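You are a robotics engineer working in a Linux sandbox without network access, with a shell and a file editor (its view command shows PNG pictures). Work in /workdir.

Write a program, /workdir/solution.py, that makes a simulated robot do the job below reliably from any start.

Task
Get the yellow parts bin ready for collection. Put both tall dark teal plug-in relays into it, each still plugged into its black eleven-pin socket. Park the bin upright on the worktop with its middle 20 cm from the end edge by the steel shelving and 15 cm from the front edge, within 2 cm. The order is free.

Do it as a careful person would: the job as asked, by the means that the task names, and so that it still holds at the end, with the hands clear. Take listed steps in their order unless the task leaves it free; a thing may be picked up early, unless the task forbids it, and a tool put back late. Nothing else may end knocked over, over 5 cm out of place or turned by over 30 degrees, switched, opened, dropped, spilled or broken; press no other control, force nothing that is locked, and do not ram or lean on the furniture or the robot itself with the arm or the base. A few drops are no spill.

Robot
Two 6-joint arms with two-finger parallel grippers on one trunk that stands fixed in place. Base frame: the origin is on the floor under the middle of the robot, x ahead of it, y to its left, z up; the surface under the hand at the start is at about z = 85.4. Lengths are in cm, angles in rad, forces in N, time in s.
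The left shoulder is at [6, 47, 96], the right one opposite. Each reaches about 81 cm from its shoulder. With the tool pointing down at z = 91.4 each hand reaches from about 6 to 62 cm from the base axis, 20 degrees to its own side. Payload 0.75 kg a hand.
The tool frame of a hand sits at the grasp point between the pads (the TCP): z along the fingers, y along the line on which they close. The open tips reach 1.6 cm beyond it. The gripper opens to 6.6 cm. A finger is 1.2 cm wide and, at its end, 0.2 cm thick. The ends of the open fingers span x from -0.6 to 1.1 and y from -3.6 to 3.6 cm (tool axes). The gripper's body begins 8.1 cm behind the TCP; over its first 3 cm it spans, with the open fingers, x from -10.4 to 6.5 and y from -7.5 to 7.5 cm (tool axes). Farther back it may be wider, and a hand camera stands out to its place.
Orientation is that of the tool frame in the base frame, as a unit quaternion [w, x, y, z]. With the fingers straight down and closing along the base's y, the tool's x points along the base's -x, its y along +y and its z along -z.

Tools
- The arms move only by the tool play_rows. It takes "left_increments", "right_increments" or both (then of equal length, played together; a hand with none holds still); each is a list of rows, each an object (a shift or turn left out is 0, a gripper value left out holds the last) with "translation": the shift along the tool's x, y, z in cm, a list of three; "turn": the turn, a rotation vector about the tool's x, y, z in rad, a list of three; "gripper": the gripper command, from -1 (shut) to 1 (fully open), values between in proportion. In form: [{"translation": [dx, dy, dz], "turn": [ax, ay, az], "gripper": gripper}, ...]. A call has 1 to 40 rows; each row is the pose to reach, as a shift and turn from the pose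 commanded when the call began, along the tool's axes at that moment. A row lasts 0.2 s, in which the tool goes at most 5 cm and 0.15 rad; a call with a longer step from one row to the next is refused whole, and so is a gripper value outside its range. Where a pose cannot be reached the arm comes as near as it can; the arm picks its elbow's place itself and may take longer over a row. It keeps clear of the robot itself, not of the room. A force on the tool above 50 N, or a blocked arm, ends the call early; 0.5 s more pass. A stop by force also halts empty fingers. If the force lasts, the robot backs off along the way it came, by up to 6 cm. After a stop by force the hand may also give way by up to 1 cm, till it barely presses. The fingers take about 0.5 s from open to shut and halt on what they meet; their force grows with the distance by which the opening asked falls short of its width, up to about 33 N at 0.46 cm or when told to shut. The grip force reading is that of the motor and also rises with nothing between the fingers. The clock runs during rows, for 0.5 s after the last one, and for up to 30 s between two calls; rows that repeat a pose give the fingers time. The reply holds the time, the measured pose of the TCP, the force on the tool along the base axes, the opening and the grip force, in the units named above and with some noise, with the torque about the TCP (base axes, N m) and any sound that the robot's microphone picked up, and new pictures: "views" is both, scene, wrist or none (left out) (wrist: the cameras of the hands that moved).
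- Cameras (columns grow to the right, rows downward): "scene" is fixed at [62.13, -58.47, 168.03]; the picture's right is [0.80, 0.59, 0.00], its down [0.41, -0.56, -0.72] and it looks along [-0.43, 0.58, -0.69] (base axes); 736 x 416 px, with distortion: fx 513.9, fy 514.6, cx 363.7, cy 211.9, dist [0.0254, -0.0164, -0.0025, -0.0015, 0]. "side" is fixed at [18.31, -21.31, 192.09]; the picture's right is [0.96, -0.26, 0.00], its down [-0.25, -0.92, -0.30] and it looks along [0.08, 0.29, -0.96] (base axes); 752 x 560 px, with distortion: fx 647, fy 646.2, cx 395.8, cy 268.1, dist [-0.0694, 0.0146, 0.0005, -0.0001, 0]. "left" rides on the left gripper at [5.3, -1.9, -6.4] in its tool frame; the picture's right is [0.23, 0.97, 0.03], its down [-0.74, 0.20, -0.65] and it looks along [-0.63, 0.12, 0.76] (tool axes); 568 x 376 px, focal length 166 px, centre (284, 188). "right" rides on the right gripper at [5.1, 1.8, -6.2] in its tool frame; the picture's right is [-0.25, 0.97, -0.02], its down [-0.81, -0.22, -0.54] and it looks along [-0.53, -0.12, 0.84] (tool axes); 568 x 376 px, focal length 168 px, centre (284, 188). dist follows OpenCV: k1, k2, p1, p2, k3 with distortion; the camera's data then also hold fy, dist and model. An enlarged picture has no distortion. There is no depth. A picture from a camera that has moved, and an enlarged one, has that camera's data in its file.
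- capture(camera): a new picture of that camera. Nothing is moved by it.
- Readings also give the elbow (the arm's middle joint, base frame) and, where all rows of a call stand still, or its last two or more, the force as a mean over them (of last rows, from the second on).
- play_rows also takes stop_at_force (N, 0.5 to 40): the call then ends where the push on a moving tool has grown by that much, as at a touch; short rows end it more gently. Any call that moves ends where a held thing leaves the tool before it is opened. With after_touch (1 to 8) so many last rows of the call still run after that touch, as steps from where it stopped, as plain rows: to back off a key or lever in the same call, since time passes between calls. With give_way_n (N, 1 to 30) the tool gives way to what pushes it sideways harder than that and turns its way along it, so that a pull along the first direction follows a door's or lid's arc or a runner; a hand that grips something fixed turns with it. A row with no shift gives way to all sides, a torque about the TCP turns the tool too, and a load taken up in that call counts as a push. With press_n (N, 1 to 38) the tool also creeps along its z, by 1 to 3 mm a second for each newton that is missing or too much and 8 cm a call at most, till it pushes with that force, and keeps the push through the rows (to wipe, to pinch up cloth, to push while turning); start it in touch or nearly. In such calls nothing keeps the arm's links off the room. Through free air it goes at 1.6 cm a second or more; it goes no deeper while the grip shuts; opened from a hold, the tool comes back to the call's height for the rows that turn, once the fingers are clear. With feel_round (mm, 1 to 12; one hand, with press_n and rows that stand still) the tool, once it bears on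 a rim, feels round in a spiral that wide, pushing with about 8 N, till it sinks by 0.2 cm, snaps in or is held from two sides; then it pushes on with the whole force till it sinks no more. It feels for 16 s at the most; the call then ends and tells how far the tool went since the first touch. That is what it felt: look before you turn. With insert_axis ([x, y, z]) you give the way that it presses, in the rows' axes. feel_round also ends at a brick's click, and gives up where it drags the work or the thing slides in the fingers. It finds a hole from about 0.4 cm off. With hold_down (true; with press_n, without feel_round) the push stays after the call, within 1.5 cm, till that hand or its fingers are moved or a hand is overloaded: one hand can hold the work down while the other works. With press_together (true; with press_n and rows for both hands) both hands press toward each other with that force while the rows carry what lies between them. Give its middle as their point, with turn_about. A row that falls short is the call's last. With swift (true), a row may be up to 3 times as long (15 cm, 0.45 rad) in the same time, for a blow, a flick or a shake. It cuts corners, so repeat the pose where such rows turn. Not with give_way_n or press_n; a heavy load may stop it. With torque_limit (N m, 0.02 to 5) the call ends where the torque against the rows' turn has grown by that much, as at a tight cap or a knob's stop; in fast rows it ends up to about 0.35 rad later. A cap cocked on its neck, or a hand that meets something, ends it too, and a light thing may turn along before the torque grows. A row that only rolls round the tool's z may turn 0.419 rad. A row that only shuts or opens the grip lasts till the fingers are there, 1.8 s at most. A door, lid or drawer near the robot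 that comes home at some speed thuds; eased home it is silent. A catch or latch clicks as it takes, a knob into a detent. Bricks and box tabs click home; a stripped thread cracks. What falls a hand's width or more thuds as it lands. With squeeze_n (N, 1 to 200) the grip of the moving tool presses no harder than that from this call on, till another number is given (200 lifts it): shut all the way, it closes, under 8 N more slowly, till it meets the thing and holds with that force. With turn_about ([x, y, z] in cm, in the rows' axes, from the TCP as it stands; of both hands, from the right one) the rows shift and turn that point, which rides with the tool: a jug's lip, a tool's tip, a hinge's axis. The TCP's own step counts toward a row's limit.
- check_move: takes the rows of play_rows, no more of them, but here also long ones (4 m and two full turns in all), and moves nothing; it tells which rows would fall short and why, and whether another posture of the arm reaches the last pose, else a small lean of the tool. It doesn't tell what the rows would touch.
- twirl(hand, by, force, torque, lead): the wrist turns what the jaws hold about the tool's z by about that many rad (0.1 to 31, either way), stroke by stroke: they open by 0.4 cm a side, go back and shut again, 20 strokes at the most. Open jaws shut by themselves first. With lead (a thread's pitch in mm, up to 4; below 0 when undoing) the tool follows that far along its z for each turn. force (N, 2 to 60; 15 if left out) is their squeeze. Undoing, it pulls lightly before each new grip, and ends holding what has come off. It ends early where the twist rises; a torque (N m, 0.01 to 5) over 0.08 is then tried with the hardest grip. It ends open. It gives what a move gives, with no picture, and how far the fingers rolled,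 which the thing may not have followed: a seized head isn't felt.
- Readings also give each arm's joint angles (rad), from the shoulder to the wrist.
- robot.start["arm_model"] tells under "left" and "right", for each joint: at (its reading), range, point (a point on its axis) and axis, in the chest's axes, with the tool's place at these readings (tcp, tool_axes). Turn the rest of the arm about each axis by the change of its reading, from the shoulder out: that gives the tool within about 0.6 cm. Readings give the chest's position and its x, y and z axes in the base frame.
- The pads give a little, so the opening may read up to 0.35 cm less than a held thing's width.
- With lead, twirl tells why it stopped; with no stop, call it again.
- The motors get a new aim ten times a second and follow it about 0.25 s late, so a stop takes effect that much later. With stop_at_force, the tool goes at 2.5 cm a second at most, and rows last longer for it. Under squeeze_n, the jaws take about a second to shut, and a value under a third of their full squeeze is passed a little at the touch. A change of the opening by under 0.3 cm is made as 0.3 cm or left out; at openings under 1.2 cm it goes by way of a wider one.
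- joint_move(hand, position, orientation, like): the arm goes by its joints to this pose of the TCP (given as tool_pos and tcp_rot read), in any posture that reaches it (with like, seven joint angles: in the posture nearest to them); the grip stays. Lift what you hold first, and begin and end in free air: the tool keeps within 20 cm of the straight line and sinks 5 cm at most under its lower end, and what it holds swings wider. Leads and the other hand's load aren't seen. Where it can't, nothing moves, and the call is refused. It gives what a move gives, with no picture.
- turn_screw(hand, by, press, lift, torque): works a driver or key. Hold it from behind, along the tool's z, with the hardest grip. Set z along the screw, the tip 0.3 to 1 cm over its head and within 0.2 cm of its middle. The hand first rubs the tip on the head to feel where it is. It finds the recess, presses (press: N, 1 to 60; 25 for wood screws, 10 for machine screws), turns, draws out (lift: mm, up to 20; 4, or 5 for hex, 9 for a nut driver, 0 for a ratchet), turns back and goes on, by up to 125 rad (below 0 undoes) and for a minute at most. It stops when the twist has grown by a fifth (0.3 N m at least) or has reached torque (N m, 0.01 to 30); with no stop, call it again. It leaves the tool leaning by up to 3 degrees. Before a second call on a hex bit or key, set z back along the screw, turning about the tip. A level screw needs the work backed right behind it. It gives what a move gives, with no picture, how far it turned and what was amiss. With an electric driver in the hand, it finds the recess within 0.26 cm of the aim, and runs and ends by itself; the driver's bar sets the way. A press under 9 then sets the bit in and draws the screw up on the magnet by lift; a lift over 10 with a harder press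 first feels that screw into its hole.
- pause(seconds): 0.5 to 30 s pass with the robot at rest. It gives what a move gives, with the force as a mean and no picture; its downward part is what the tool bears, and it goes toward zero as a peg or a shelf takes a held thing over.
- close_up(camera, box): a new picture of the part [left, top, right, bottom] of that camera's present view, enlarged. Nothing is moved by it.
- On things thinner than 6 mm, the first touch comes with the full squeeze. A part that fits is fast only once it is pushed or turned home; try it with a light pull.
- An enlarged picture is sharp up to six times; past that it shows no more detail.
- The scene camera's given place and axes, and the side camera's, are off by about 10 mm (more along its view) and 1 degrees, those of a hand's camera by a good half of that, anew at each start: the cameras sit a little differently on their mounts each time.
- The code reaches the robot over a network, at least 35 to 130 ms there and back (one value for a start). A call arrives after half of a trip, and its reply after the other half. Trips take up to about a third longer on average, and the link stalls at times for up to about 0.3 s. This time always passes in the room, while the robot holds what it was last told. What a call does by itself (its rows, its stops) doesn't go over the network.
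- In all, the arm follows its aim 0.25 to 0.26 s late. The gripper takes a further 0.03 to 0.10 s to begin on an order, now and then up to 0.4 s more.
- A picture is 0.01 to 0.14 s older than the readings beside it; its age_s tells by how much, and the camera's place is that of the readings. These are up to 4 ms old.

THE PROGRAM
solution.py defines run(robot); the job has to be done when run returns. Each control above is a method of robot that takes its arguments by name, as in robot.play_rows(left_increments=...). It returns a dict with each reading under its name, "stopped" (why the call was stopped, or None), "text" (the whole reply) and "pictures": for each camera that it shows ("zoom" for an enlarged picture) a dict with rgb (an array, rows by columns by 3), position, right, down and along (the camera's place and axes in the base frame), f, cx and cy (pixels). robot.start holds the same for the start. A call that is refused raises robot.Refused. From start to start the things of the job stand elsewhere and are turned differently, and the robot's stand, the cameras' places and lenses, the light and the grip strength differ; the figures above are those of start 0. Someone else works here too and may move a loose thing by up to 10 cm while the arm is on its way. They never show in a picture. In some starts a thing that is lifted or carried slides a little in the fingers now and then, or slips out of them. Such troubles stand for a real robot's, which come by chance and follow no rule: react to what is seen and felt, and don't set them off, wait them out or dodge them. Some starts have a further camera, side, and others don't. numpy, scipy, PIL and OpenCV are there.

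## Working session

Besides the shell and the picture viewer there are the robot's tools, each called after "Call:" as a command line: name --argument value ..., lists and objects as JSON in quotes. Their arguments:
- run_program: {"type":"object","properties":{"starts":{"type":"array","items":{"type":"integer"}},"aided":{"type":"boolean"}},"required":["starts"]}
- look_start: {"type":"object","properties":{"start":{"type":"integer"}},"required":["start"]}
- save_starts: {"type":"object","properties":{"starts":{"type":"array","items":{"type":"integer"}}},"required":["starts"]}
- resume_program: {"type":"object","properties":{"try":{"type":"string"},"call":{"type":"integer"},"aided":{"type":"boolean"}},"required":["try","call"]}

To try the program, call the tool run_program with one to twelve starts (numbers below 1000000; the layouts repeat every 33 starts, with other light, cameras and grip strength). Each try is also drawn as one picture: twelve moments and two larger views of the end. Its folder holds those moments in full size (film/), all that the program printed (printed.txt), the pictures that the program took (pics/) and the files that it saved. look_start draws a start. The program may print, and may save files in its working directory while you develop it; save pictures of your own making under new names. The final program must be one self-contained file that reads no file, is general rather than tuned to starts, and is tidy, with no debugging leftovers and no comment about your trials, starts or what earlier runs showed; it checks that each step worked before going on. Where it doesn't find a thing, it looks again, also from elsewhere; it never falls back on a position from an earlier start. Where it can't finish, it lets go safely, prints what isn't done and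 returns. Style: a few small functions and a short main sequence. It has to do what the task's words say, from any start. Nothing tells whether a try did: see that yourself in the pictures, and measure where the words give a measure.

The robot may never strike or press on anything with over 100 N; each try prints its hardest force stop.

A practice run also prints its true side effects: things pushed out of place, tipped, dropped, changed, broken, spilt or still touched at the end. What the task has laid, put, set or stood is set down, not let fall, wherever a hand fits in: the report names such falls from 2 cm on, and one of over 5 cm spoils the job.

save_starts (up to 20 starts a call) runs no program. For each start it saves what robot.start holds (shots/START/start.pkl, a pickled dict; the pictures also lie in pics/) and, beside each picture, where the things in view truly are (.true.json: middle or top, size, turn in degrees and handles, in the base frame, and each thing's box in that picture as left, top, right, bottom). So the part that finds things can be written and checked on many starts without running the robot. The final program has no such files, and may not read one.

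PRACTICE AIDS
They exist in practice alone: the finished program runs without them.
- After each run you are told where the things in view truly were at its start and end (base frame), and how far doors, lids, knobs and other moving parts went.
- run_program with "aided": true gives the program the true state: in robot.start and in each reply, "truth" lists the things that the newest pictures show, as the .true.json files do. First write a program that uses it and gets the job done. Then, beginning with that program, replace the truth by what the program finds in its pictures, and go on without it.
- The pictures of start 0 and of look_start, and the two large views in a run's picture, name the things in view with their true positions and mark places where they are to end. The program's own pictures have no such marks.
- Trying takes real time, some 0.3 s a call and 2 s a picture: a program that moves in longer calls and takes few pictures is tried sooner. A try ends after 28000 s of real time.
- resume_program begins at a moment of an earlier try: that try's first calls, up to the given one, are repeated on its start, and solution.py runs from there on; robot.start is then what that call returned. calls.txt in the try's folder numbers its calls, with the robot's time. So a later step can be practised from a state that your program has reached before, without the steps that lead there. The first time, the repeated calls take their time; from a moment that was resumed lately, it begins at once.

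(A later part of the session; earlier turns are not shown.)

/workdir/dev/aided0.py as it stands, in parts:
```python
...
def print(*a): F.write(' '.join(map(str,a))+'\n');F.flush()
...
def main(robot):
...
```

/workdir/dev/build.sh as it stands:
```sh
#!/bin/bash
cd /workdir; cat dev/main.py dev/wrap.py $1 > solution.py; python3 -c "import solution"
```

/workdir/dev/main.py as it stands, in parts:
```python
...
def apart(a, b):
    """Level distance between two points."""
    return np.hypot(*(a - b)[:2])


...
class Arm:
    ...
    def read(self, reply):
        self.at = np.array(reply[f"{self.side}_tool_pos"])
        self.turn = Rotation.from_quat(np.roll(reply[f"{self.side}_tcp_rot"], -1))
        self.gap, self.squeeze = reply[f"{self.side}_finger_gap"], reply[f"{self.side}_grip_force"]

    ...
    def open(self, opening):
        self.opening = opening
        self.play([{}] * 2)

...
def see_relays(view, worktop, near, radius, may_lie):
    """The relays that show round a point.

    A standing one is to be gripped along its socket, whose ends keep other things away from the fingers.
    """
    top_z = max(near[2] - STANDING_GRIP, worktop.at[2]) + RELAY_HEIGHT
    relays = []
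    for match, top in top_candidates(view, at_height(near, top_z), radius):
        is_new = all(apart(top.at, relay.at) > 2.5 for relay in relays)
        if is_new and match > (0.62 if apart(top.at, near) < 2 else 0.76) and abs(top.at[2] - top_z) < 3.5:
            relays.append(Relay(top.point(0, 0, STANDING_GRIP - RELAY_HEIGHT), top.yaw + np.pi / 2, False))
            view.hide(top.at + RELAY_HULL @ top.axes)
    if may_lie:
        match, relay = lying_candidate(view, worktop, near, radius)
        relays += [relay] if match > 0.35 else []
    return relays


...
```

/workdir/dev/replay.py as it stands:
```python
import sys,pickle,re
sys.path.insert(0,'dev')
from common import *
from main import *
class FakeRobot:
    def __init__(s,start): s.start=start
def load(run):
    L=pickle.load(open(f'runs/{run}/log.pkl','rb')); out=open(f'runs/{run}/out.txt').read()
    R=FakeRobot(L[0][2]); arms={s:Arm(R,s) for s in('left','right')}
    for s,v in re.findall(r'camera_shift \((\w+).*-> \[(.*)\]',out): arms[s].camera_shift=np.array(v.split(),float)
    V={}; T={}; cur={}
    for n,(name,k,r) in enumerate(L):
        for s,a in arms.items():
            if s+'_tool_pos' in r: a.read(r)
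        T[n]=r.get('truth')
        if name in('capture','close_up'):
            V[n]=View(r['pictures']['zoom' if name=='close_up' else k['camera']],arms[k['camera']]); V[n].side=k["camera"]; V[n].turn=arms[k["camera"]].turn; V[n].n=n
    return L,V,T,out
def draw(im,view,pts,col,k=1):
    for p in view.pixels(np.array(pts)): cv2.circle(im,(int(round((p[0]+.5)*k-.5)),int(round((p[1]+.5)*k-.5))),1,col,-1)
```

```bash
cd /workdir && cat > dev/t43.py <<'E'
import glob,pickle,numpy as np
for d in sorted(glob.glob('runs/01[0123]_*')):
    try: L=pickle.load(open(d+'/log.pkl','rb'))
    except Exception: continue
    seq=[]
    for n,(name,k,r) in enumerate(L):
        T=r.get('truth',[])
        for a in T:
            if a['name']=='teal plug-in relay':
                for b in T:
                    dd=np.linalg.norm(np.subtract(a['centre'],b['centre'])) if b['name']=='eleven-pin relay socket' else 9
                    if dd<4.5 and not a.get('tilt',0)>20:
                        e=(int((a['yaw']-b['yaw']+180)%360-180),round(float(dd),1))
                        if abs(e[0])>1 or e[1]>3.5: seq.append((n,)+e)
    print(d[5:],len(seq),seq[:3],seq[-2:])
E
python3 dev/t43.py
```

```text
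010_start20 0 [] []
011_start13 0 [] []
011_start18 1 [(83, -1, 4.0)] [(83, -1, 4.0)]
011_start2 1 [(60, 0, 3.8)] [(60, 0, 3.8)]
011_start21 4 [(163, -2, 3.3), (164, -2, 3.4), (165, -2, 3.3)] [(165, -2, 3.3), (166, -2, 3.4)]
011_start22 1 [(53, 0, 3.9)] [(53, 0, 3.9)]
011_start27 0 [] []
011_start28 1 [(56, 0, 3.9)] [(56, 0, 3.9)]
011_start31 1 [(73, 0, 3.9)] [(73, 0, 3.9)]
012_start18 24 [(109, 0, 4.3), (110, 0, 4.3), (204, -2, 3.3)] [(238, -2, 3.3), (239, -2, 3.3)]
012_start21 0 [] []
012_start27 2 [(52, 0, 4.3), (53, 0, 4.3)] [(52, 0, 4.3), (53, 0, 4.3)]
012_start28 2 [(54, 0, 3.9), (55, 0, 3.9)] [(54, 0, 3.9), (55, 0, 3.9)]
012_start41 2 [(87, 0, 4.2), (88, 0, 4.2)] [(87, 0, 4.2), (88, 0, 4.2)]
012_start47 2 [(51, 0, 4.1), (52, 0, 4.1)] [(51, 0, 4.1), (52, 0, 4.1)]
013_start43 2 [(52, 0, 4.1), (53, 0, 4.1)] [(52, 0, 4.1), (53, 0, 4.1)]
013_start45 2 [(89, -1, 4.4), (90, -1, 4.4)] [(89, -1, 4.4), (90, -1, 4.4)]
013_start48 2 [(52, 0, 4.3), (53, 0, 4.3)] [(52, 0, 4.3), (53, 0, 4.3)]
013_start50 1 [(172, 2, 3.4)] [(172, 2, 3.4)]
013_start52 2 [(52, -1, 4.0), (53, -1, 4.0)] [(52, -1, 4.0), (53, -1, 4.0)]
013_start53 2 [(81, -1, 4.0), (82, -1, 4.0)] [(81, -1, 4.0), (82, -1, 4.0)]
013_start56 2 [(53, -1, 4.0), (54, -1, 4.0)] [(53, -1, 4.0), (54, -1, 4.0)]
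013_start57 2 [(82, 1, 4.1), (83, 1, 4.1)] [(82, 1, 4.1), (83, 1, 4.1)]
013_start58 2 [(81, 1, 4.1), (82, 1, 4.1)] [(81, 1, 4.1), (82, 1, 4.1)]
013_start59 2 [(73, 0, 4.2), (74, 0, 4.2)] [(73, 0, 4.2), (74, 0, 4.2)]
```

View /workdir/runs/014_start106/film.png

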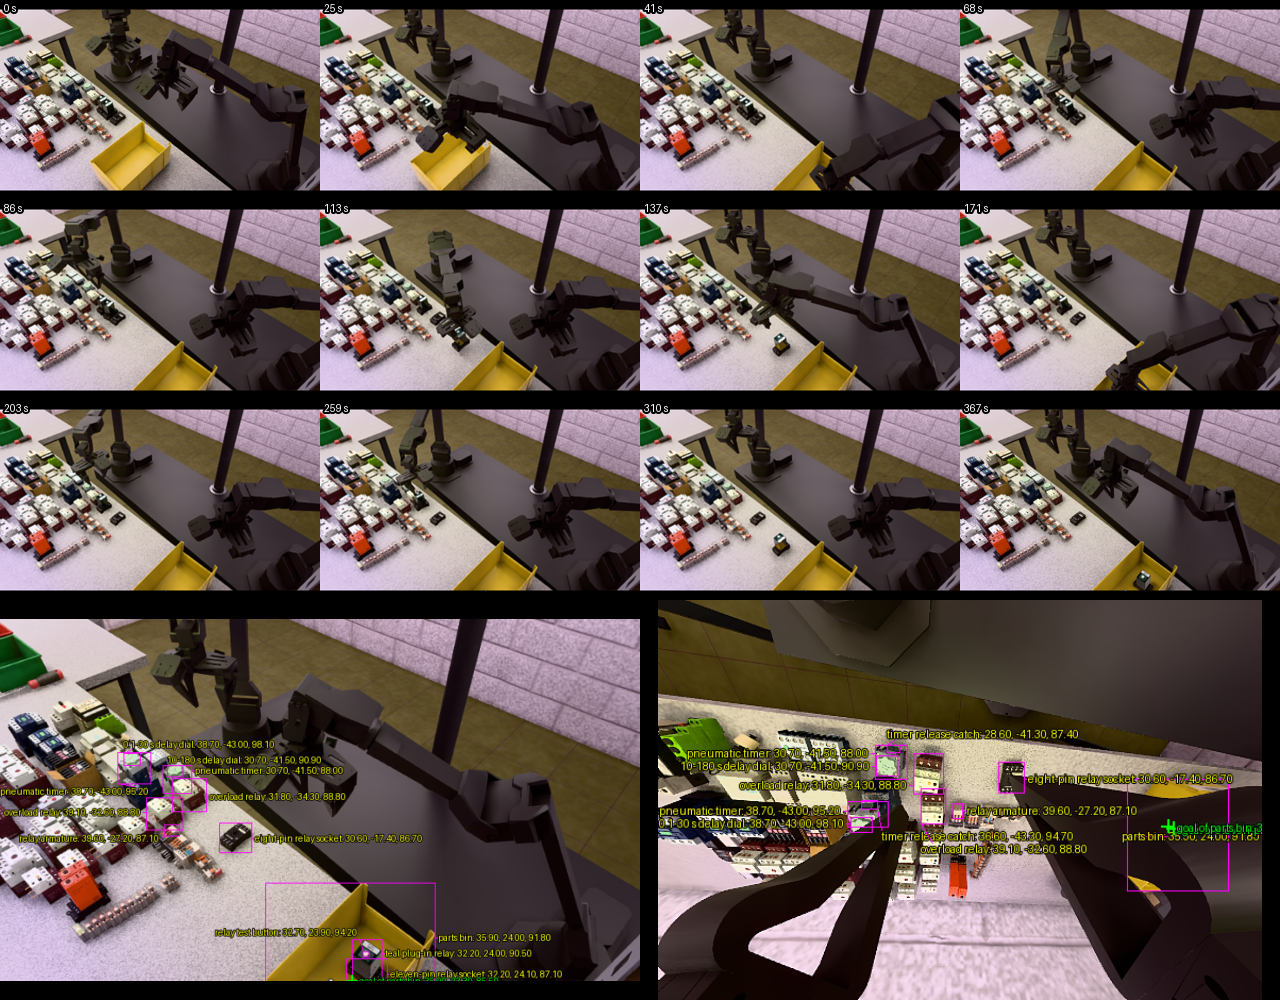

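```bash
cd /workdir && grep -v "gap 6\.[56]" runs/014_start106/out.txt | sed -n 12,140p | sed -E 's/ +/ /g' | cut -c1-135 | grep -v -E "^ [0-9]+ [0-9.]+ l "
```

```text
* survey () -> (<20.1 42.5 85.2 3d>, <36.3 23.2 85.2 4d>)
* see_relays (V42) -> (<32.2 -27.9 91.9 95d>, <32.0 -23.8 91.8 95d>)
* find_relay () -> <32.0 -23.8 91.8 95d>
* see_relays (V44) -> (<31.9 -23.3 91.8 94d>, <32.2 -27.4 91.8 94d>)
* see_relays (V46) -> (<32.2 -27.1 91.7 96d>, <31.9 -23.0 91.6 96d>)
 52 72.8 r [31.88, -23.09, 91.53] gap 3.38 31.6 Fz 14.1
* close_in (right) -> <31.9 -23.0 91.6 96d>
 53 74.3 r [31.55, -23.39, 96.6] gap 3.38 32.3 Fz -12.1
* relay_has_slid (right) -> False
 55 77.2 r [32.12, -14.96, 97.88] gap 0.0 24.7 Fz 0.6 stopped in row 5 (right hand): the held thing left the tool; the commanded 
 56 78.5 r [32.11, -14.97, 97.88] gap 4.96 0.0 Fz -2.5
 57 80.1 r [32.14, -14.98, 102.55] gap 4.96 0.0 Fz -10.3
* move_relay () -> False
* hand_over () -> None
* lying_candidate (V60) -> (0.28, <33.5 -43.2 88.5 160d L>)
* see_relays (V60) -> (<31.7 -23.3 91.9 106d>, <32.2 -27.9 92.1 94d>)
* lying_candidate (V62) -> (0.00, <7.1 -36.0 88.5 -180d L>)
* see_relays (V62) -> (<32.0 -23.1 92.3 106d>, <32.5 -27.8 92.4 95d>)
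* find_relay () -> <32.0 -23.1 92.3 106d>
* see_relays (V64) -> (<31.8 -22.9 91.8 106d>, <32.3 -27.4 91.9 95d>)
* see_relays (V66) -> (<32.2 -27.1 91.6 95d>, <31.7 -22.5 91.6 108d>)
 72 105.1 r [31.71, -22.4, 91.61] gap 3.38 32.1 Fz 8.6
* close_in (right) -> <31.7 -22.5 91.6 108d>
 73 106.6 r [31.31, -22.85, 96.6] gap 3.38 31.5 Fz -11.7
* relay_has_slid (right) -> False
 75 110.3 r [33.33, 0.76, 97.84] gap 3.38 31.9 Fz -8.9
 76 111.5 r [33.41, 1.18, 96.68] gap 3.38 32.3 Fz 6.3
 77 112.7 r [33.07, 1.14, 94.58] gap 3.38 32.2 Fz 4.7
 78 113.8 r [33.02, 1.01, 95.5] gap 3.38 32.1 Fz -9.7
 79 116.4 r [33.09, 1.14, 92.59] gap 3.38 31.3 Fz 3.1 press_n insert_axis
 80 119.0 r [33.13, 1.26, 91.61] gap 3.38 31.7 Fz 7.5 press_n insert_axis
 81 121.5 r [33.13, 1.28, 91.6] gap 3.38 32.0 Fz 13.7 press_n insert_axis
 82 122.7 r [33.13, 1.23, 91.6] gap 4.98 0.0 Fz 1.5
 83 124.3 r [33.06, 1.09, 97.38] gap 4.98 0.0 Fz -9.8
* move_relay () -> True
* hand_over () -> <33.2 1.1 92.3 93d>
* see_bin (V87) -> <36.5 23.6 85.2 5d>
* look_into_bin () -> (0.00, <41.1 24.0 89.3 5d>)
* see_relays (V89) -> (<33.3 1.0 91.6 91d>)
* see_relays (V91) -> (<32.9 1.0 91.5 90d>)
* close_in (left) -> <32.9 1.0 91.5 90d>
* relay_has_slid (left) -> False
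* see_bin (V100) -> <36.6 23.1 85.3 4d>
* bin_is_there () -> True
* move_relay () -> True
* see_bin (V118) -> <36.6 23.6 85.2 6d>
* look_into_bin () -> (24.52, <32.2 23.1 89.3 6d>)
* see_relays (V121) -> (<32.2 -28.0 92.1 96d>)
* find_relay () -> <32.2 -28.0 92.1 96d>
* see_relays (V123) -> (<32.0 -27.6 91.8 96d>)
* see_relays (V125) -> (<32.0 -27.2 91.5 96d>)
 131 196.9 r [32.04, -27.18, 91.46] gap 3.38 31.6 Fz 5.6
* close_in (right) -> <32.0 -27.2 91.5 96d>
 132 198.9 r [31.66, -27.44, 96.53] gap 0.0 24.8 Fz 0.1 stopped in row 4 (right hand): the held thing left the tool; the commanded 
 133 200.3 r [31.66, -27.43, 96.53] gap 5.0 0.1 Fz 1.3
 134 201.7 r [31.57, -27.52, 101.56] gap 5.0 0.0 Fz -9.7
* move_relay () -> False
* hand_over () -> None
* lying_candidate (V137) -> (0.26, <38.1 -43.4 88.5 5d L>)
* see_relays (V137) -> (<31.3 -29.0 91.6 95d>)
* lying_candidate (V139) -> (0.40, <38.1 -45.6 88.5 -75d L>)
* see_relays (V139) -> (<31.8 -28.9 92.1 96d>, <38.1 -45.6 88.5 -75d L>)
* find_relay () -> <31.8 -28.9 92.1 96d>
* see_relays (V141) -> (<31.7 -28.4 91.4 95d>)
* see_relays (V143) -> (<31.6 -28.1 91.7 96d>)
 148 225.7 r [31.66, -28.11, 91.82] gap 3.4 31.8 Fz 7.8
* close_in (right) -> <31.6 -28.1 91.7 96d>
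 149 227.8 r [31.24, -28.36, 97.16] gap 0.0 24.7 Fz 0.6 stopped in row 5 (right hand): the held thing left the tool; the commanded 
 150 229.2 r [31.27, -28.33, 97.15] gap 4.96 0.0 Fz 3.7
 151 230.6 r [31.16, -28.44, 102.2] gap 4.96 0.1 Fz -9.6
* move_relay () -> False
* hand_over () -> None
* lying_candidate (V154) -> (0.28, <39.8 -45.0 88.5 -85d L>)
* see_relays (V154) -> (<30.9 -29.8 91.7 93d>)
* lying_candidate (V156) -> (0.31, <33.0 -42.6 88.5 165d L>)
* see_relays (V156) -> (<31.4 -29.7 92.0 93d>)
* find_relay () -> <31.4 -29.7 92.0 93d>
* see_relays (V158) -> (<31.3 -29.2 91.7 93d>)
* see_relays (V160) -> (<31.3 -28.8 91.6 94d>)
 166 255.1 r [31.26, -28.82, 91.48] gap 3.38 32.4 Fz 12.1
* close_in (right) -> <31.3 -28.8 91.6 94d>
 167 257.2 r [30.9, -29.13, 96.75] gap 0.0 23.2 Fz 2.5 stopped in row 4 (right hand): the held thing left the tool; the commanded 
 168 258.6 r [30.92, -29.11, 96.74] gap 4.98 0.0 Fz 4.0
 169 260.0 r [30.8, -29.33, 101.83] gap 4.98 0.1 Fz -9.9
* move_relay () -> False
* hand_over () -> None
* lying_candidate (V172) -> (0.34, <38.9 -43.7 88.5 -0d L>)
* see_relays (V172) -> (<31.4 -31.1 91.7 89d>)
* lying_candidate (V174) -> (0.27, <32.9 -42.9 88.5 160d L>)
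* see_relays (V174) -> (<31.9 -31.0 92.0 89d>)
* find_relay () -> <31.9 -31.0 92.0 89d>
* see_relays (V176) -> (<31.7 -30.5 91.7 89d>)
* see_relays (V178) -> (<31.7 -30.2 91.7 89d>)
 184 285.0 r [31.72, -30.15, 91.58] gap 3.38 32.1 Fz 7.9
* close_in (right) -> <31.7 -30.2 91.7 89d>
 185 286.6 r [31.26, -30.43, 96.71] gap 3.38 31.9 Fz -11.4
* relay_has_slid (right) -> False
 187 291.0 r [33.34, 0.89, 97.45] gap 3.38 31.7 Fz -12.6
 188 292.2 r [33.31, 1.22, 96.14] gap 3.38 32.1 Fz 5.5
 189 293.2 r [33.17, 1.05, 94.67] gap 3.38 31.5 Fz 4.8
 190 294.1 r [33.1, 0.95, 95.48] gap 3.38 32.3 Fz -10.6
 191 296.7 r [33.14, 1.05, 92.39] gap 3.38 31.9 Fz 2.7 press_n insert_axis
 192 299.3 r [33.24, 1.2, 91.64] gap 3.38 31.7 Fz 9.7 press_n insert_axis
 193 301.9 r [33.24, 1.2, 91.6] gap 3.38 31.9 Fz 10.4 press_n insert_axis
 194 303.1 r [33.17, 1.08, 91.35] gap 5.0 0.0 Fz 5.6
 195 304.4 r [33.09, 0.97, 97.05] gap 5.0 0.0 Fz -9.2
* move_relay () -> True
* hand_over () -> <33.2 1.1 92.0 93d>
* see_bin (V199) -> <36.6 23.6 85.3 6d>
* look_into_bin () -> (23.88, <32.2 23.1 89.3 6d>)
* see_relays (V201) -> (<33.2 0.8 91.5 91d>)
```

```bash
cd /workdir && cat dev/t35.py | head -50; for d in runs/01[1234]_*; do echo -n "${d#runs/}: "; grep -h lying_candidate $d/out.txt | sed -E 's/.*-> \(([0-9.]+), <([-0-9.]+) ([-0-9.]+).*/\1 \2 \3/' | awk '$1>0.3{printf "%s(%d,%d) ",$1,$2,$3}'; echo; done | grep '('
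```

```text
import sys,time,os; sys.path.insert(0,'dev')
os.environ['OMP_NUM_THREADS']='1'; os.environ['OPENBLAS_NUM_THREADS']='1'
from replay import *
from multiprocessing import Pool
cv2.setNumThreads(0)
D=pickle.load(open('dev/set.pkl','rb'))
def one(i):
    d=D[i]; v=d['v']; v.rgb=v.rgb.astype(np.float32); W=Pose(d['c'],d['a'])
    for s,tilt,yaw in d['S']:
        if tilt<10: see_relays(v,W,d['near'],20,False); break
    m,r=lying_candidate(v,W,d['near'],20)
    true=any(tilt>50 and apart(s,r.at)<6.5 for s,tilt,_ in d['S'])
    pale=np.percentile(v.rgb[v.clear>0],75,axis=0)
    c=(v.sample(v.rgb,r.at+grid(np.arange(-1.5,3.5,.2),np.arange(-1.5,1.5,.2),0)@r.axes)/pale).reshape(-1,3)
    t=(np.minimum(c[:,1],c[:,2])-c[:,0])/(c[:,1]+.03)>0.1
    return true,round(float(m),2),d['run'],d['n'],W.local(r.at)[:2].round().tolist(),round(float(t.mean()),2),np.percentile(c[t,2]/c[t,1],[20,50,80]).round(2).tolist() if t.any() else 0
if __name__=='__main__':
    R=Pool(2).map(one,range(len(D)))
    T=sorted(r for r in R if r[0]); print(len(T),[r[1] for r in T])
    for r in T[::4]: print(*r)
    for r in sorted(r for r in R if not r[0])[-8:]: print(*r)
011_start21: 0.31(37,-36) 0.33(37,-36) 0.35(45,-38) 0.63(38,-20) 0.52(37,-21) 0.64(38,-21) 0.59(38,-22) 0.63(38,-22) 0.65(39,1) 0.61(39,1) 0.39(45,-38) 0.35(45,-37) 0.51(36,-2) 0.65(37,-3) 0.72(37,-4) 0.74(38,-4) 0.53(39,1) 0.59(39,1) 
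011_start28: 0.41(49,46) 0.38(48,47) 
012_start21: 0.32(45,-38) 0.43(44,-37) 0.59(39,-18) 0.52(38,-18) 0.58(39,-19) 0.60(40,-20) 0.61(40,-20) 0.55(42,0) 0.45(42,0) 0.44(42,0) 
013_start53: 0.41(29,7) 0.64(29,7) 0.59(29,8) 0.55(29,8) 
013_start57: 0.38(33,11) 0.58(37,10) 0.58(36,11) 0.57(36,11) 0.65(37,11) 0.63(36,11) 0.58(36,12) 0.55(35,12) 
014_start106: 0.40(38,-45) 0.31(33,-42) 0.34(38,-43) 
014_start107: 0.37(30,-37) 0.49(30,6) 0.59(30,6) 0.57(29,7) 
```

```bash
cd /workdir && python3 - <<'E'
p='dev/main.py'; s=open(p).read()
a="        relays += [relay] if match > 0.35 else []\n"
assert a in s
s=s.replace(a,"        if match > (0.35 if apart(relay.at, near) < 10 else 0.45):\n            relays.append(relay)\n")
open(p,'w').write(s)
E
cp dev/main.py dev/main_v7.py; cp dev/main.py solution.py; python3 -c "import solution"; grep -n -i -E "truth|open\(['\"]|pickle|debug|trial|print" solution.py
```

```text
768:            print(f"Not done: {', '.join(name for name, _ in to_do[done:])} ({problem}).")
```

Call:
run_program --starts '[201,206,210,212,213,214,215,219,223,227,228,230]'

```text
start 201: the program ran to its end; ended at 246 s after 165 calls; force stops 0; side effects: none; picture: runs/015_start201/film.png
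truly, at the start (base frame, cm): eleven-pin relay socket middle [31.5, -18.6, 85.8], turned -95.0 degrees; parts bin middle [43.8, 10.9, 90.8], turned -95.0 degrees; eleven-pin relay socket middle [31.1, -22.8, 85.8], turned -95.0 degrees; sorting worktop top [53.0, -30.5, 84.6], turned -95.0 degrees; relay test button middle [31.5, -19.1, 92.8], slid to -0.0 (shut 0.0, open 0.2); relay test button middle [31.0, -23.3, 92.8], slid to -0.0 (shut 0.0, open 0.2); teal plug-in relay middle [31.5, -18.6, 89.1], turned -95.0 degrees; teal plug-in relay middle [31.1, -22.8, 89.1], turned -95.0 degrees; eight-pin relay socket middle [31.5, -13.6, 85.8], turned -91.0 degrees; overload stop button middle [37.9, -28.3, 91.2], slid to -0.0 (shut 0.0, open 0.2); relay armature middle [39.0, -17.1, 86.1], slid to -0.0 (shut 0.0, open 0.2); miniature relay middle [40.7, -13.4, 85.6], turned -95.0 degrees; miniature relay middle [41.4, -10.2, 85.6], turned -101.0 degrees; eight-pin relay middle [41.7, -17.4, 86.3], turned -95.0 degrees; relay armature middle [39.3, -20.9, 86.1], slid to -0.0 (shut 0.0, open 0.2); overload relay middle [30.3, -30.0, 87.9], turned -94.0 degrees
truly, at the end (base frame, cm): eleven-pin relay socket middle [47.3, 25.8, 86.2], turned -4.0 degrees; parts bin middle [42.5, 26.3, 90.8], turned -95.0 degrees; eleven-pin relay socket middle [38.3, 26.4, 86.2], turned -4.0 degrees; 0.1-30 s delay dial middle [35.7, -40.1, 97.1], turned to 0.0 degrees (shut -135.0, open 135.0); timer release catch middle [33.6, -40.1, 93.7], turned to -0.0 degrees (shut 0.0, open 16.0); pneumatic timer middle [35.7, -40.1, 94.2], turned -90.0 degrees; 10-180 s delay dial middle [26.3, -39.9, 89.9], turned to -0.0 degrees (shut -135.0, open 135.0); overload relay middle [30.3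, -30.0, 87.9], turned -94.0 degrees; overload stop button middle [37.9, -28.3, 91.2], slid to -0.0 (shut 0.0, open 0.2); relay test button middle [38.8, 26.3, 93.2], slid to -0.0 (shut 0.0, open 0.2); pneumatic timer middle [26.3, -39.9, 87.0], turned -108.0 degrees; timer release catch middle [24.3, -39.2, 86.5], turned to -0.0 degrees (shut 0.0, open 16.0); teal plug-in relay middle [38.3, 26.4, 89.5], turned -4.0 degrees; overload relay middle [37.6, -29.9, 87.9], turned -92.0 degrees; control relay middle [35.5, -40.1, 88.3], turned -90.0 degrees; relay test button middle [47.8, 25.8, 93.2], slid to -0.0 (shut 0.0, open 0.2)
truly, parts that move: relay test button slides from 0 (shut) to 2 (open) mm: -0 at the start, -0 to -0 on the way, -0 at the end; overload stop button slides from 0 (shut) to 2 (open) mm: -0 at the start, -0 to -0 on the way, -0 at the end; relay armature slides from 0 (shut) to 2 (open) mm: -0 at the start, -0 to -0 on the way, -0 at the end; 0.1-30 s delay dial turns from -135 (shut) to 135 (open) degrees: 0 at the start, 0 to 0 on the way, 0 at the end; timer release catch turns from 0 (shut) to 16 (open) degrees: -0 at the start, -0 to -0 on the way, -0 at the end; 10-180 s delay dial turns from -135 (shut) to 135 (open) degrees: -0 at the start, -0 to -0 on the way, -0 at the end; timer release catch turns from 0 (shut) to 16 (open) degrees: -0 at the start, -0 to -0 on the way, -0 at the end; overload reset button slides from 0 (shut) to 2 (open) mm: -0 at the start, -0 to -0 on the way, -0 at the end

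start 206: the program ran to its end; ended at 293 s after 184 calls; force stops 0; side effects: none; picture: runs/015_start206/film.png
truly, at the start (base frame, cm): eleven-pin relay socket middle [29.4, -28.6, 86.9], turned -92.0 degrees; parts bin middle [42.1, 0.5, 92.0], turned -92.0 degrees; eleven-pin relay socket middle [29.1, -32.7, 86.9], turned -92.0 degrees; sorting worktop top [51.4, -39.4, 85.7], turned -92.0 degrees; relay test button middle [29.3, -29.1, 94.0], slid to -0.0 (shut 0.0, open 0.2); relay test button middle [29.1, -33.2, 94.0], slid to -0.0 (shut 0.0, open 0.2); teal plug-in relay middle [29.4, -28.6, 90.3], turned -92.0 degrees; teal plug-in relay middle [29.1, -32.7, 90.3], turned -92.0 degrees; eight-pin relay socket middle [29.0, -23.6, 86.9], turned -88.0 degrees; relay armature middle [37.3, -19.7, 86.8], slid to -0.0 (shut 0.0, open 0.2); relay armature middle [36.8, -23.1, 86.8], slid to -0.0 (shut 0.0, open 0.2); miniature relay middle [38.8, -19.7, 86.8], turned -98.0 degrees; miniature relay middle [38.3, -22.9, 86.8], turned -92.0 degrees; relay armature middle [36.8, -26.7, 87.2], slid to -0.0 (shut 0.0, open 0.2); eight-pin relay middle [39.4, -26.8, 87.4], turned -92.0 degrees; relay armature middle [37.3, -30.4, 87.2], slid to -0.0 (shut 0.0, open 0.2)
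truly, at the end (base frame, cm): eleven-pin relay socket middle [43.6, 15.8, 87.3], turned -2.0 degrees; parts bin middle [38.4, 16.6, 92.0], turned -93.0 degrees; eleven-pin relay socket middle [34.5, 16.8, 87.3], turned -2.0 degrees; sorting worktop top [51.4, -39.4, 85.7], turned -92.0 degrees; relay test button middle [35.0, 16.7, 94.3], slid to -0.0 (shut 0.0, open 0.2); overload relay middle [28.7, -40.0, 89.0], turned -91.0 degrees; 0.1-30 s delay dial middle [34.5, -49.8, 98.3], turned to 0.0 degrees (shut -135.0, open 135.0); eight-pin relay socket middle [29.0, -23.6, 86.9], turned -88.0 degrees; teal plug-in relay middle [34.5, 16.8, 90.7], turned -1.0 degrees; timer release catch middle [32.5, -49.9, 94.8], turned to -0.0 degrees (shut 0.0, open 16.0); overload relay middle [35.9, -39.5, 89.0], turned -89.0 degrees; pneumatic timer middle [34.5, -49.8, 95.4], turned -87.0 degrees; relay armature middle [37.3, -30.4, 87.2], slid to -0.0 (shut 0.0, open 0.2); 10-180 s delay dial middle [25.8, -49.2, 91.0], turned to -0.0 degrees (shut -135.0, open 135.0); relay armature middle [37.0, -34.1, 87.2], slid to -0.0 (shut 0.0, open 0.2); relay armature middle [36.8, -26.7, 87.2], slid to -0.0 (shut 0.0, open 0.2)
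truly, parts that move: relay test button slides from 0 (shut) to 2 (open) mm: -0 at the start, -0 to -0 on the way, -0 at the end; relay armature slides from 0 (shut) to 2 (open) mm: -0 at the start, -0 to -0 on the way, -0 at the end; 0.1-30 s delay dial turns from -135 (shut) to 135 (open) degrees: 0 at the start, 0 to 0 on the way, 0 at the end; timer release catch turns from 0 (shut) to 16 (open) degrees: -0 at the start, -0 to -0 on the way, -0 at the end; 10-180 s delay dial turns from -135 (shut) to 135 (open) degrees: -0 at the start, -0 to -0 on the way, -0 at the end; overload stop button slides from 0 (shut) to 2 (open) mm: -0 at the start, -0 to -0 on the way, -0 at the end; right screw box flap turns from 0 (shut) to 112 (open) degrees: 112 at the start, 112 to 112 on the way, 112 at the end; overload reset button slides from 0 (shut) to 2 (open) mm: -0 at the start, -0 to -0 on the way, -0 at the end

start 210: the program ran to its end; ended at 332 s after 218 calls; force stops 0; side effects: none; picture: runs/015_start210/film.png
truly, at the start (base frame, cm): eleven-pin relay socket middle [32.2, -23.1, 86.7], turned -87.0 degrees; parts bin middle [48.3, 0.1, 91.8], turned -87.0 degrees; eleven-pin relay socket middle [32.4, -27.3, 86.7], turned -87.0 degrees; sorting worktop top [55.1, -31.8, 85.5], turned -87.0 degrees; relay test button middle [32.2, -23.6, 93.8], slid to -0.0 (shut 0.0, open 0.2); relay test button middle [32.4, -27.8, 93.8], slid to -0.0 (shut 0.0, open 0.2); teal plug-in relay middle [32.2, -23.1, 90.1], turned -87.0 degrees; teal plug-in relay middle [32.4, -27.3, 90.1], turned -87.0 degrees; eight-pin relay socket middle [31.4, -18.2, 86.7], turned -83.0 degrees; relay armature middle [39.4, -20.6, 87.1], slid to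 -0.0 (shut 0.0, open 0.2); eight-pin relay middle [42.1, -20.4, 87.3], turned -87.0 degrees; miniature relay middle [40.6, -16.7, 86.6], turned -87.0 degrees; relay armature middle [40.2, -24.2, 87.1], slid to -0.0 (shut 0.0, open 0.2); miniature relay middle [40.8, -13.4, 86.6], turned -93.0 degrees; eleven-pin relay middle [42.9, -24.0, 87.3], turned -85.0 degrees; overload relay middle [32.6, -34.6, 88.8], turned -86.0 degrees
truly, at the end (base frame, cm): eleven-pin relay socket middle [41.7, 23.2, 87.1], turned 4.0 degrees; parts bin middle [36.6, 23.0, 91.8], turned -86.0 degrees; eleven-pin relay socket middle [32.3, 22.9, 87.1], turned 3.0 degrees; sorting worktop top [55.1, -31.8, 85.5], turned -87.0 degrees; 0.1-30 s delay dial middle [39.3, -43.8, 98.1], turned to 0.0 degrees (shut -135.0, open 135.0); relay test button middle [32.8, 23.0, 94.2], slid to -0.0 (shut 0.0, open 0.2); overload relay middle [32.6, -34.6, 88.8], turned -86.0 degrees; timer release catch middle [37.2, -44.1, 94.7], turned to -0.0 degrees (shut 0.0, open 16.0); overload stop button middle [39.9, -31.8, 92.2], slid to -0.0 (shut 0.0, open 0.2); pneumatic timer middle [39.3, -43.8, 95.2], turned -82.0 degrees; 10-180 s delay dial middle [31.5, -44.7, 90.8], turned to -0.0 degrees (shut -135.0, open 135.0); teal plug-in relay middle [32.3, 22.9, 90.5], turned 4.0 degrees; relay test button middle [42.2, 23.4, 94.2], slid to -0.0 (shut 0.0, open 0.2); overload relay middle [39.8, -33.4, 88.8], turned -84.0 degrees; pneumatic timer middle [31.5, -44.7, 88.0], turned -79.0 degrees; timer release catch middle [29.4, -45.1, 87.4], turned to -0.0 degrees (shut 0.0, open 16.0)
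truly, parts that move: relay test button slides from 0 (shut) to 2 (open) mm: -0 at the start, -0 to -0 on the way, -0 at the end; relay armature slides from 0 (shut) to 2 (open) mm: -0 at the start, -0 to -0 on the way, -0 at the end; 0.1-30 s delay dial turns from -135 (shut) to 135 (open) degrees: 0 at the start, 0 to 0 on the way, 0 at the end; timer release catch turns from 0 (shut) to 16 (open) degrees: -0 at the start, -0 to -0 on the way, -0 at the end; 10-180 s delay dial turns from -135 (shut) to 135 (open) degrees: -0 at the start, -0 to -0 on the way, -0 at the end; overload stop button slides from 0 (shut) to 2 (open) mm: -0 at the start, -0 to -0 on the way, -0 at the end; right screw box flap turns from 0 (shut) to 112 (open) degrees: 112 at the start, 112 to 112 on the way, 112 at the end; overload reset button slides from 0 (shut) to 2 (open) mm: -0 at the start, -0 to -0 on the way, -0 at the end

start 212: the program ran to its end; ended at 262 s after 170 calls; force stops 0; side effects: none; picture: runs/015_start212/film.png
truly, at the start (base frame, cm): eleven-pin relay socket middle [37.1, -19.0, 85.4], turned -85.0 degrees; parts bin middle [42.5, 9.7, 90.5], turned -85.0 degrees; eleven-pin relay socket middle [37.4, -23.2, 85.4], turned -85.0 degrees; sorting worktop top [60.3, -27.1, 84.2], turned -85.0 degrees; relay test button middle [37.2, -19.5, 92.5], slid to -0.0 (shut 0.0, open 0.2); relay test button middle [37.4, -23.7, 92.5], slid to -0.0 (shut 0.0, open 0.2); teal plug-in relay middle [37.1, -19.0, 88.8], turned -85.0 degrees; teal plug-in relay middle [37.4, -23.2, 88.8], turned -85.0 degrees; eight-pin relay socket middle [36.2, -14.1, 85.4], turned -82.0 degrees; relay armature middle [44.3, -16.3, 85.7], slid to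 -0.0 (shut 0.0, open 0.2); miniature relay middle [45.3, -12.3, 85.3], turned -85.0 degrees; miniature relay middle [45.4, -9.1, 85.3], turned -91.0 degrees; eight-pin relay middle [46.9, -16.1, 85.9], turned -85.0 degrees; overload relay middle [37.8, -30.5, 87.5], turned -84.0 degrees; relay armature middle [45.2, -19.9, 85.7], slid to -0.0 (shut 0.0, open 0.2); eleven-pin relay middle [47.8, -19.6, 85.9], turned -83.0 degrees
truly, at the end (base frame, cm): eleven-pin relay socket middle [46.0, 27.5, 85.8], turned 5.0 degrees; parts bin middle [41.1, 27.3, 90.5], turned -85.0 degrees; eleven-pin relay socket middle [37.3, 26.7, 85.8], turned 4.0 degrees; sorting worktop top [60.3, -27.1, 84.2], turned -85.0 degrees; relay test button middle [37.8, 26.7, 92.9], slid to -0.0 (shut 0.0, open 0.2); 0.1-30 s delay dial middle [44.8, -39.5, 96.8], turned to 0.0 degrees (shut -135.0, open 135.0); 10-180 s delay dial middle [37.0, -40.6, 89.5], turned to -0.0 degrees (shut -135.0, open 135.0); overload relay middle [37.8, -30.5, 87.5], turned -84.0 degrees; pneumatic timer middle [44.8, -39.5, 93.9], turned -80.0 degrees; teal plug-in relay middle [37.3, 26.7, 89.2], turned 4.0 degrees; pneumatic timer middle [37.0, -40.6, 86.7], turned -78.0 degrees; timer release catch middle [35.0, -41.1, 86.1], turned to -0.0 degrees (shut 0.0, open 16.0); relay test button middle [46.5, 27.6, 92.9], slid to -0.0 (shut 0.0, open 0.2); overload relay middle [45.0, -29.1, 87.5], turned -82.0 degrees; teal plug-in relay middle [46.0, 27.5, 89.2], turned 5.0 degrees; relay armature middle [43.9, -9.3, 85.3], slid to -0.0 (shut 0.0, open 0.2)
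truly, parts that move: relay test button slides from 0 (shut) to 2 (open) mm: -0 at the start, -0 to -0 on the way, -0 at the end; relay armature slides from 0 (shut) to 2 (open) mm: -0 at the start, -0 to -0 on the way, -0 at the end; 0.1-30 s delay dial turns from -135 (shut) to 135 (open) degrees: 0 at the start, 0 to 0 on the way, 0 at the end; 10-180 s delay dial turns from -135 (shut) to 135 (open) degrees: -0 at the start, -0 to -0 on the way, -0 at the end; timer release catch turns from 0 (shut) to 16 (open) degrees: -0 at the start, -0 to -0 on the way, -0 at the end; timer release catch turns from 0 (shut) to 16 (open) degrees: -0 at the start, -0 to -0 on the way, -0 at the end; overload stop button slides from 0 (shut) to 2 (open) mm: -0 at the start, -0 to -0 on the way, -0 at the end; overload reset button slides from 0 (shut) to 2 (open) mm: -0 at the start, -0 to -0 on the way, -0 at the end

start 213: the program ran to its end; ended at 259 s after 164 calls; force stops 0; side effects: none; picture: runs/015_start213/film.png
truly, at the start (base frame, cm): eleven-pin relay socket middle [34.9, -23.6, 85.5], turned -86.0 degrees; parts bin middle [40.9, 9.1, 90.5], turned -85.0 degrees; eleven-pin relay socket middle [35.1, -27.8, 85.5], turned -86.0 degrees; sorting worktop top [58.0, -31.8, 84.3], turned -85.0 degrees; relay test button middle [34.9, -24.1, 92.5], slid to -0.0 (shut 0.0, open 0.2); teal plug-in relay middle [34.9, -23.6, 88.8], turned -86.0 degrees; relay test button middle [35.2, -28.3, 92.5], slid to -0.0 (shut 0.0, open 0.2); eight-pin relay socket middle [34.0, -18.7, 85.5], turned -82.0 degrees; teal plug-in relay middle [35.1, -27.8, 88.8], turned -86.0 degrees; miniature relay middle [43.2, -13.7, 85.3], turned -92.0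 degrees; miniature relay middle [43.1, -17.0, 85.3], turned -86.0 degrees; relay armature middle [42.1, -20.9, 85.8], slid to -0.0 (shut 0.0, open 0.2); eight-pin relay middle [44.7, -20.7, 86.0], turned -86.0 degrees; relay armature middle [42.9, -24.5, 85.8], slid to -0.0 (shut 0.0, open 0.2); eleven-pin relay middle [45.6, -24.2, 86.0], turned -83.0 degrees; circuit-board relay middle [50.2, -17.1, 85.7], turned -85.0 degrees
truly, at the end (base frame, cm): eleven-pin relay socket middle [43.5, 21.4, 85.9], turned 2.0 degrees; parts bin middle [38.6, 21.8, 90.5], turned -87.0 degrees; eleven-pin relay socket middle [34.9, 21.3, 85.9], turned 1.0 degrees; sorting worktop top [58.0, -31.8, 84.3], turned -85.0 degrees; relay test button middle [35.4, 21.2, 92.9], slid to -0.0 (shut 0.0, open 0.2); 0.1-30 s delay dial middle [42.5, -44.2, 96.8], turned to 0.0 degrees (shut -135.0, open 135.0); overload relay middle [35.5, -35.1, 87.6], turned -85.0 degrees; teal plug-in relay middle [34.9, 21.2, 89.2], turned 1.0 degrees; timer release catch middle [40.4, -44.5, 93.4], turned to -0.0 degrees (shut 0.0, open 16.0); 10-180 s delay dial middle [33.1, -45.6, 89.6], turned to -0.0 degrees (shut -135.0, open 135.0); pneumatic timer middle [42.5, -44.1, 94.0], turned -81.0 degrees; relay test button middle [44.0, 21.4, 92.9], slid to -0.0 (shut 0.0, open 0.2); pneumatic timer middle [33.1, -45.6, 86.7], turned -81.0 degrees; timer release catch middle [31.1, -45.9, 86.2], turned to -0.0 degrees (shut 0.0, open 16.0); overload relay middle [42.7, -33.8, 87.6], turned -83.0 degrees; eight-pin relay socket middle [34.0, -18.7, 85.5], turned -82.0 degrees
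truly, parts that move: relay test button slides from 0 (shut) to 2 (open) mm: -0 at the start, -0 to -0 on the way, -0 at the end; relay armature slides from 0 (shut) to 2 (open) mm: -0 at the start, -0 to -0 on the way, -0 at the end; 0.1-30 s delay dial turns from -135 (shut) to 135 (open) degrees: 0 at the start, 0 to 0 on the way, 0 at the end; timer release catch turns from 0 (shut) to 16 (open) degrees: -0 at the start, -0 to -0 on the way, -0 at the end; 10-180 s delay dial turns from -135 (shut) to 135 (open) degrees: -0 at the start, -0 to -0 on the way, -0 at the end; timer release catch turns from 0 (shut) to 16 (open) degrees: -0 at the start, -0 to -0 on the way, -0 at the end; overload stop button slides from 0 (shut) to 2 (open) mm: -0 at the start, -0 to -0 on the way, -0 at the end; right screw box flap turns from 0 (shut) to 112 (open) degrees: 112 at the start, 112 to 112 on the way, 112 at the end

start 214: the program ran to its end; ended at 417 s after 293 calls; force stops 0; side effects: none; picture: runs/015_start214/film.png
truly, at the start (base frame, cm): eleven-pin relay socket middle [29.2, -23.0, 85.7], turned -93.0 degrees; parts bin middle [39.8, 6.2, 90.7], turned -92.0 degrees; eleven-pin relay socket middle [28.9, -27.2, 85.7], turned -93.0 degrees; sorting worktop top [51.2, -34.0, 84.5], turned -92.0 degrees; relay test button middle [29.2, -23.5, 92.7], slid to -0.0 (shut 0.0, open 0.2); relay test button middle [28.9, -27.7, 92.7], slid to -0.0 (shut 0.0, open 0.2); teal plug-in relay middle [29.2, -23.0, 89.0], turned -93.0 degrees; teal plug-in relay middle [28.9, -27.2, 89.0], turned -93.0 degrees; eight-pin relay socket middle [28.9, -18.0, 85.7], turned -89.0 degrees; overload stop button middle [28.7, -32.9, 91.1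], slid to -0.0 (shut 0.0, open 0.2); relay armature middle [36.7, -21.2, 86.0], slid to -0.0 (shut 0.0, open 0.2); miniature relay middle [38.7, -14.2, 85.5], turned -99.0 degrees; miniature relay middle [38.2, -17.4, 85.5], turned -93.0 degrees; eight-pin relay middle [39.3, -21.3, 86.2], turned -93.0 degrees; relay armature middle [37.1, -24.9, 86.0], slid to -0.0 (shut 0.0, open 0.2); eleven-pin relay middle [39.7, -24.9, 86.2], turned -90.0 degrees
truly, at the end (base frame, cm): eleven-pin relay socket middle [43.8, 21.7, 86.1], turned -1.0 degrees; parts bin middle [38.9, 22.2, 90.7], turned -91.0 degrees; eleven-pin relay socket middle [34.4, 21.6, 86.1], turned -1.0 degrees; sorting worktop top [51.2, -34.0, 84.5], turned -92.0 degrees; overload stop button middle [28.7, -32.9, 91.1], slid to -0.0 (shut 0.0, open 0.2); 0.1-30 s delay dial middle [34.2, -44.3, 97.0], turned to 0.0 degrees (shut -135.0, open 135.0); timer release catch middle [32.2, -44.4, 93.6], turned to -0.0 degrees (shut 0.0, open 16.0); pneumatic timer middle [34.2, -44.3, 94.2], turned -88.0 degrees; overload relay middle [28.4, -34.5, 87.8], turned -92.0 degrees; 10-180 s delay dial middle [25.1, -42.2, 89.8], turned to -0.0 degrees (shut -135.0, open 135.0); relay test button middle [34.9, 21.6, 93.1], slid to -0.0 (shut 0.0, open 0.2); overload relay middle [35.7, -34.0, 87.8], turned -90.0 degrees; pneumatic timer middle [25.1, -42.2, 86.9], turned -113.0 degrees; timer release catch middle [23.2, -41.3, 86.4], turned to -0.0 degrees (shut 0.0, open 16.0); teal plug-in relay middle [34.4, 21.6, 89.4], turned -1.0 degrees; overload stop button middle [43.1, -32.2, 91.1], slid to -0.0 (shut 0.0, open 0.2)
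truly, parts that move: relay test button slides from 0 (shut) to 2 (open) mm: -0 at the start, -0 to -0 on the way, -0 at the end; overload stop button slides from 0 (shut) to 2 (open) mm: -0 at the start, -0 to -0 on the way, -0 at the end; relay armature slides from 0 (shut) to 2 (open) mm: -0 at the start, -0 to -0 on the way, -0 at the end; 0.1-30 s delay dial turns from -135 (shut) to 135 (open) degrees: 0 at the start, 0 to 0 on the way, 0 at the end; timer release catch turns from 0 (shut) to 16 (open) degrees: -0 at the start, -0 to -0 on the way, -0 at the end; 10-180 s delay dial turns from -135 (shut) to 135 (open) degrees: -0 at the start, -0 to -0 on the way, -0 at the end; overload reset button slides from 0 (shut) to 2 (open) mm: -0 at the start, -0 to -0 on the way, -0 at the end; timer release catch turns from 0 (shut) to 16 (open) degrees: -0 at the start, -0 to -0 on the way, -0 at the end

start 215: the program ran to its end; ended at 259 s after 170 calls; force stops 0; side effects: none; picture: runs/015_start215/film.png
truly, at the start (base frame, cm): eleven-pin relay socket middle [31.8, -21.9, 86.1], turned -87.0 degrees; parts bin middle [31.3, 8.0, 91.1], turned -87.0 degrees; eleven-pin relay socket middle [31.9, -26.0, 86.1], turned -87.0 degrees; sorting worktop top [54.7, -30.6, 84.9], turned -87.0 degrees; relay test button middle [31.8, -22.4, 93.1], slid to -0.0 (shut 0.0, open 0.2); relay test button middle [31.9, -26.5, 93.1], slid to -0.0 (shut 0.0, open 0.2); teal plug-in relay middle [31.8, -21.9, 89.4], turned -87.0 degrees; teal plug-in relay middle [31.9, -26.0, 89.4], turned -87.0 degrees; eight-pin relay socket middle [31.0, -16.9, 86.1], turned -83.0 degrees; relay armature middle [39.0, -19.3, 86.4], slid to -0.0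 (shut 0.0, open 0.2); miniature relay middle [40.4, -12.2, 85.9], turned -93.0 degrees; miniature relay middle [40.2, -15.4, 85.9], turned -87.0 degrees; eight-pin relay middle [41.7, -19.2, 86.6], turned -87.0 degrees; relay armature middle [39.8, -23.0, 86.4], slid to -0.0 (shut 0.0, open 0.2); eleven-pin relay middle [42.5, -22.8, 86.6], turned -85.0 degrees; overload relay middle [32.1, -33.3, 88.2], turned -86.0 degrees
truly, at the end (base frame, cm): eleven-pin relay socket middle [42.0, 24.6, 86.5], turned 8.0 degrees; parts bin middle [37.2, 23.9, 91.1], turned -85.0 degrees; eleven-pin relay socket middle [33.2, 24.1, 86.5], turned 10.0 degrees; 0.1-30 s delay dial middle [38.8, -42.6, 97.4], turned to 0.0 degrees (shut -135.0, open 135.0); 10-180 s delay dial middle [30.6, -40.9, 90.2], turned to -0.0 degrees (shut -135.0, open 135.0); overload relay middle [32.1, -33.3, 88.2], turned -86.0 degrees; timer release catch middle [36.8, -42.9, 94.0], turned to -0.0 degrees (shut 0.0, open 16.0); pneumatic timer middle [38.8, -42.6, 94.5], turned -82.0 degrees; relay test button middle [33.7, 24.0, 93.5], slid to -0.0 (shut 0.0, open 0.2); pneumatic timer middle [30.6, -40.9, 87.3], turned -92.0 degrees; timer release catch middle [28.5, -40.9, 86.8], turned to -0.0 degrees (shut 0.0, open 16.0); teal plug-in relay middle [33.2, 24.0, 89.8], turned 10.0 degrees; overload relay middle [39.3, -32.2, 88.2], turned -84.0 degrees; eight-pin relay socket middle [31.0, -16.9, 86.1], turned -83.0 degrees; relay test button middle [42.5, 24.7, 93.5], slid to -0.0 (shut 0.0, open 0.2); relay armature middle [39.9, -26.7, 86.4], slid to -0.0 (shut 0.0, open 0.2)
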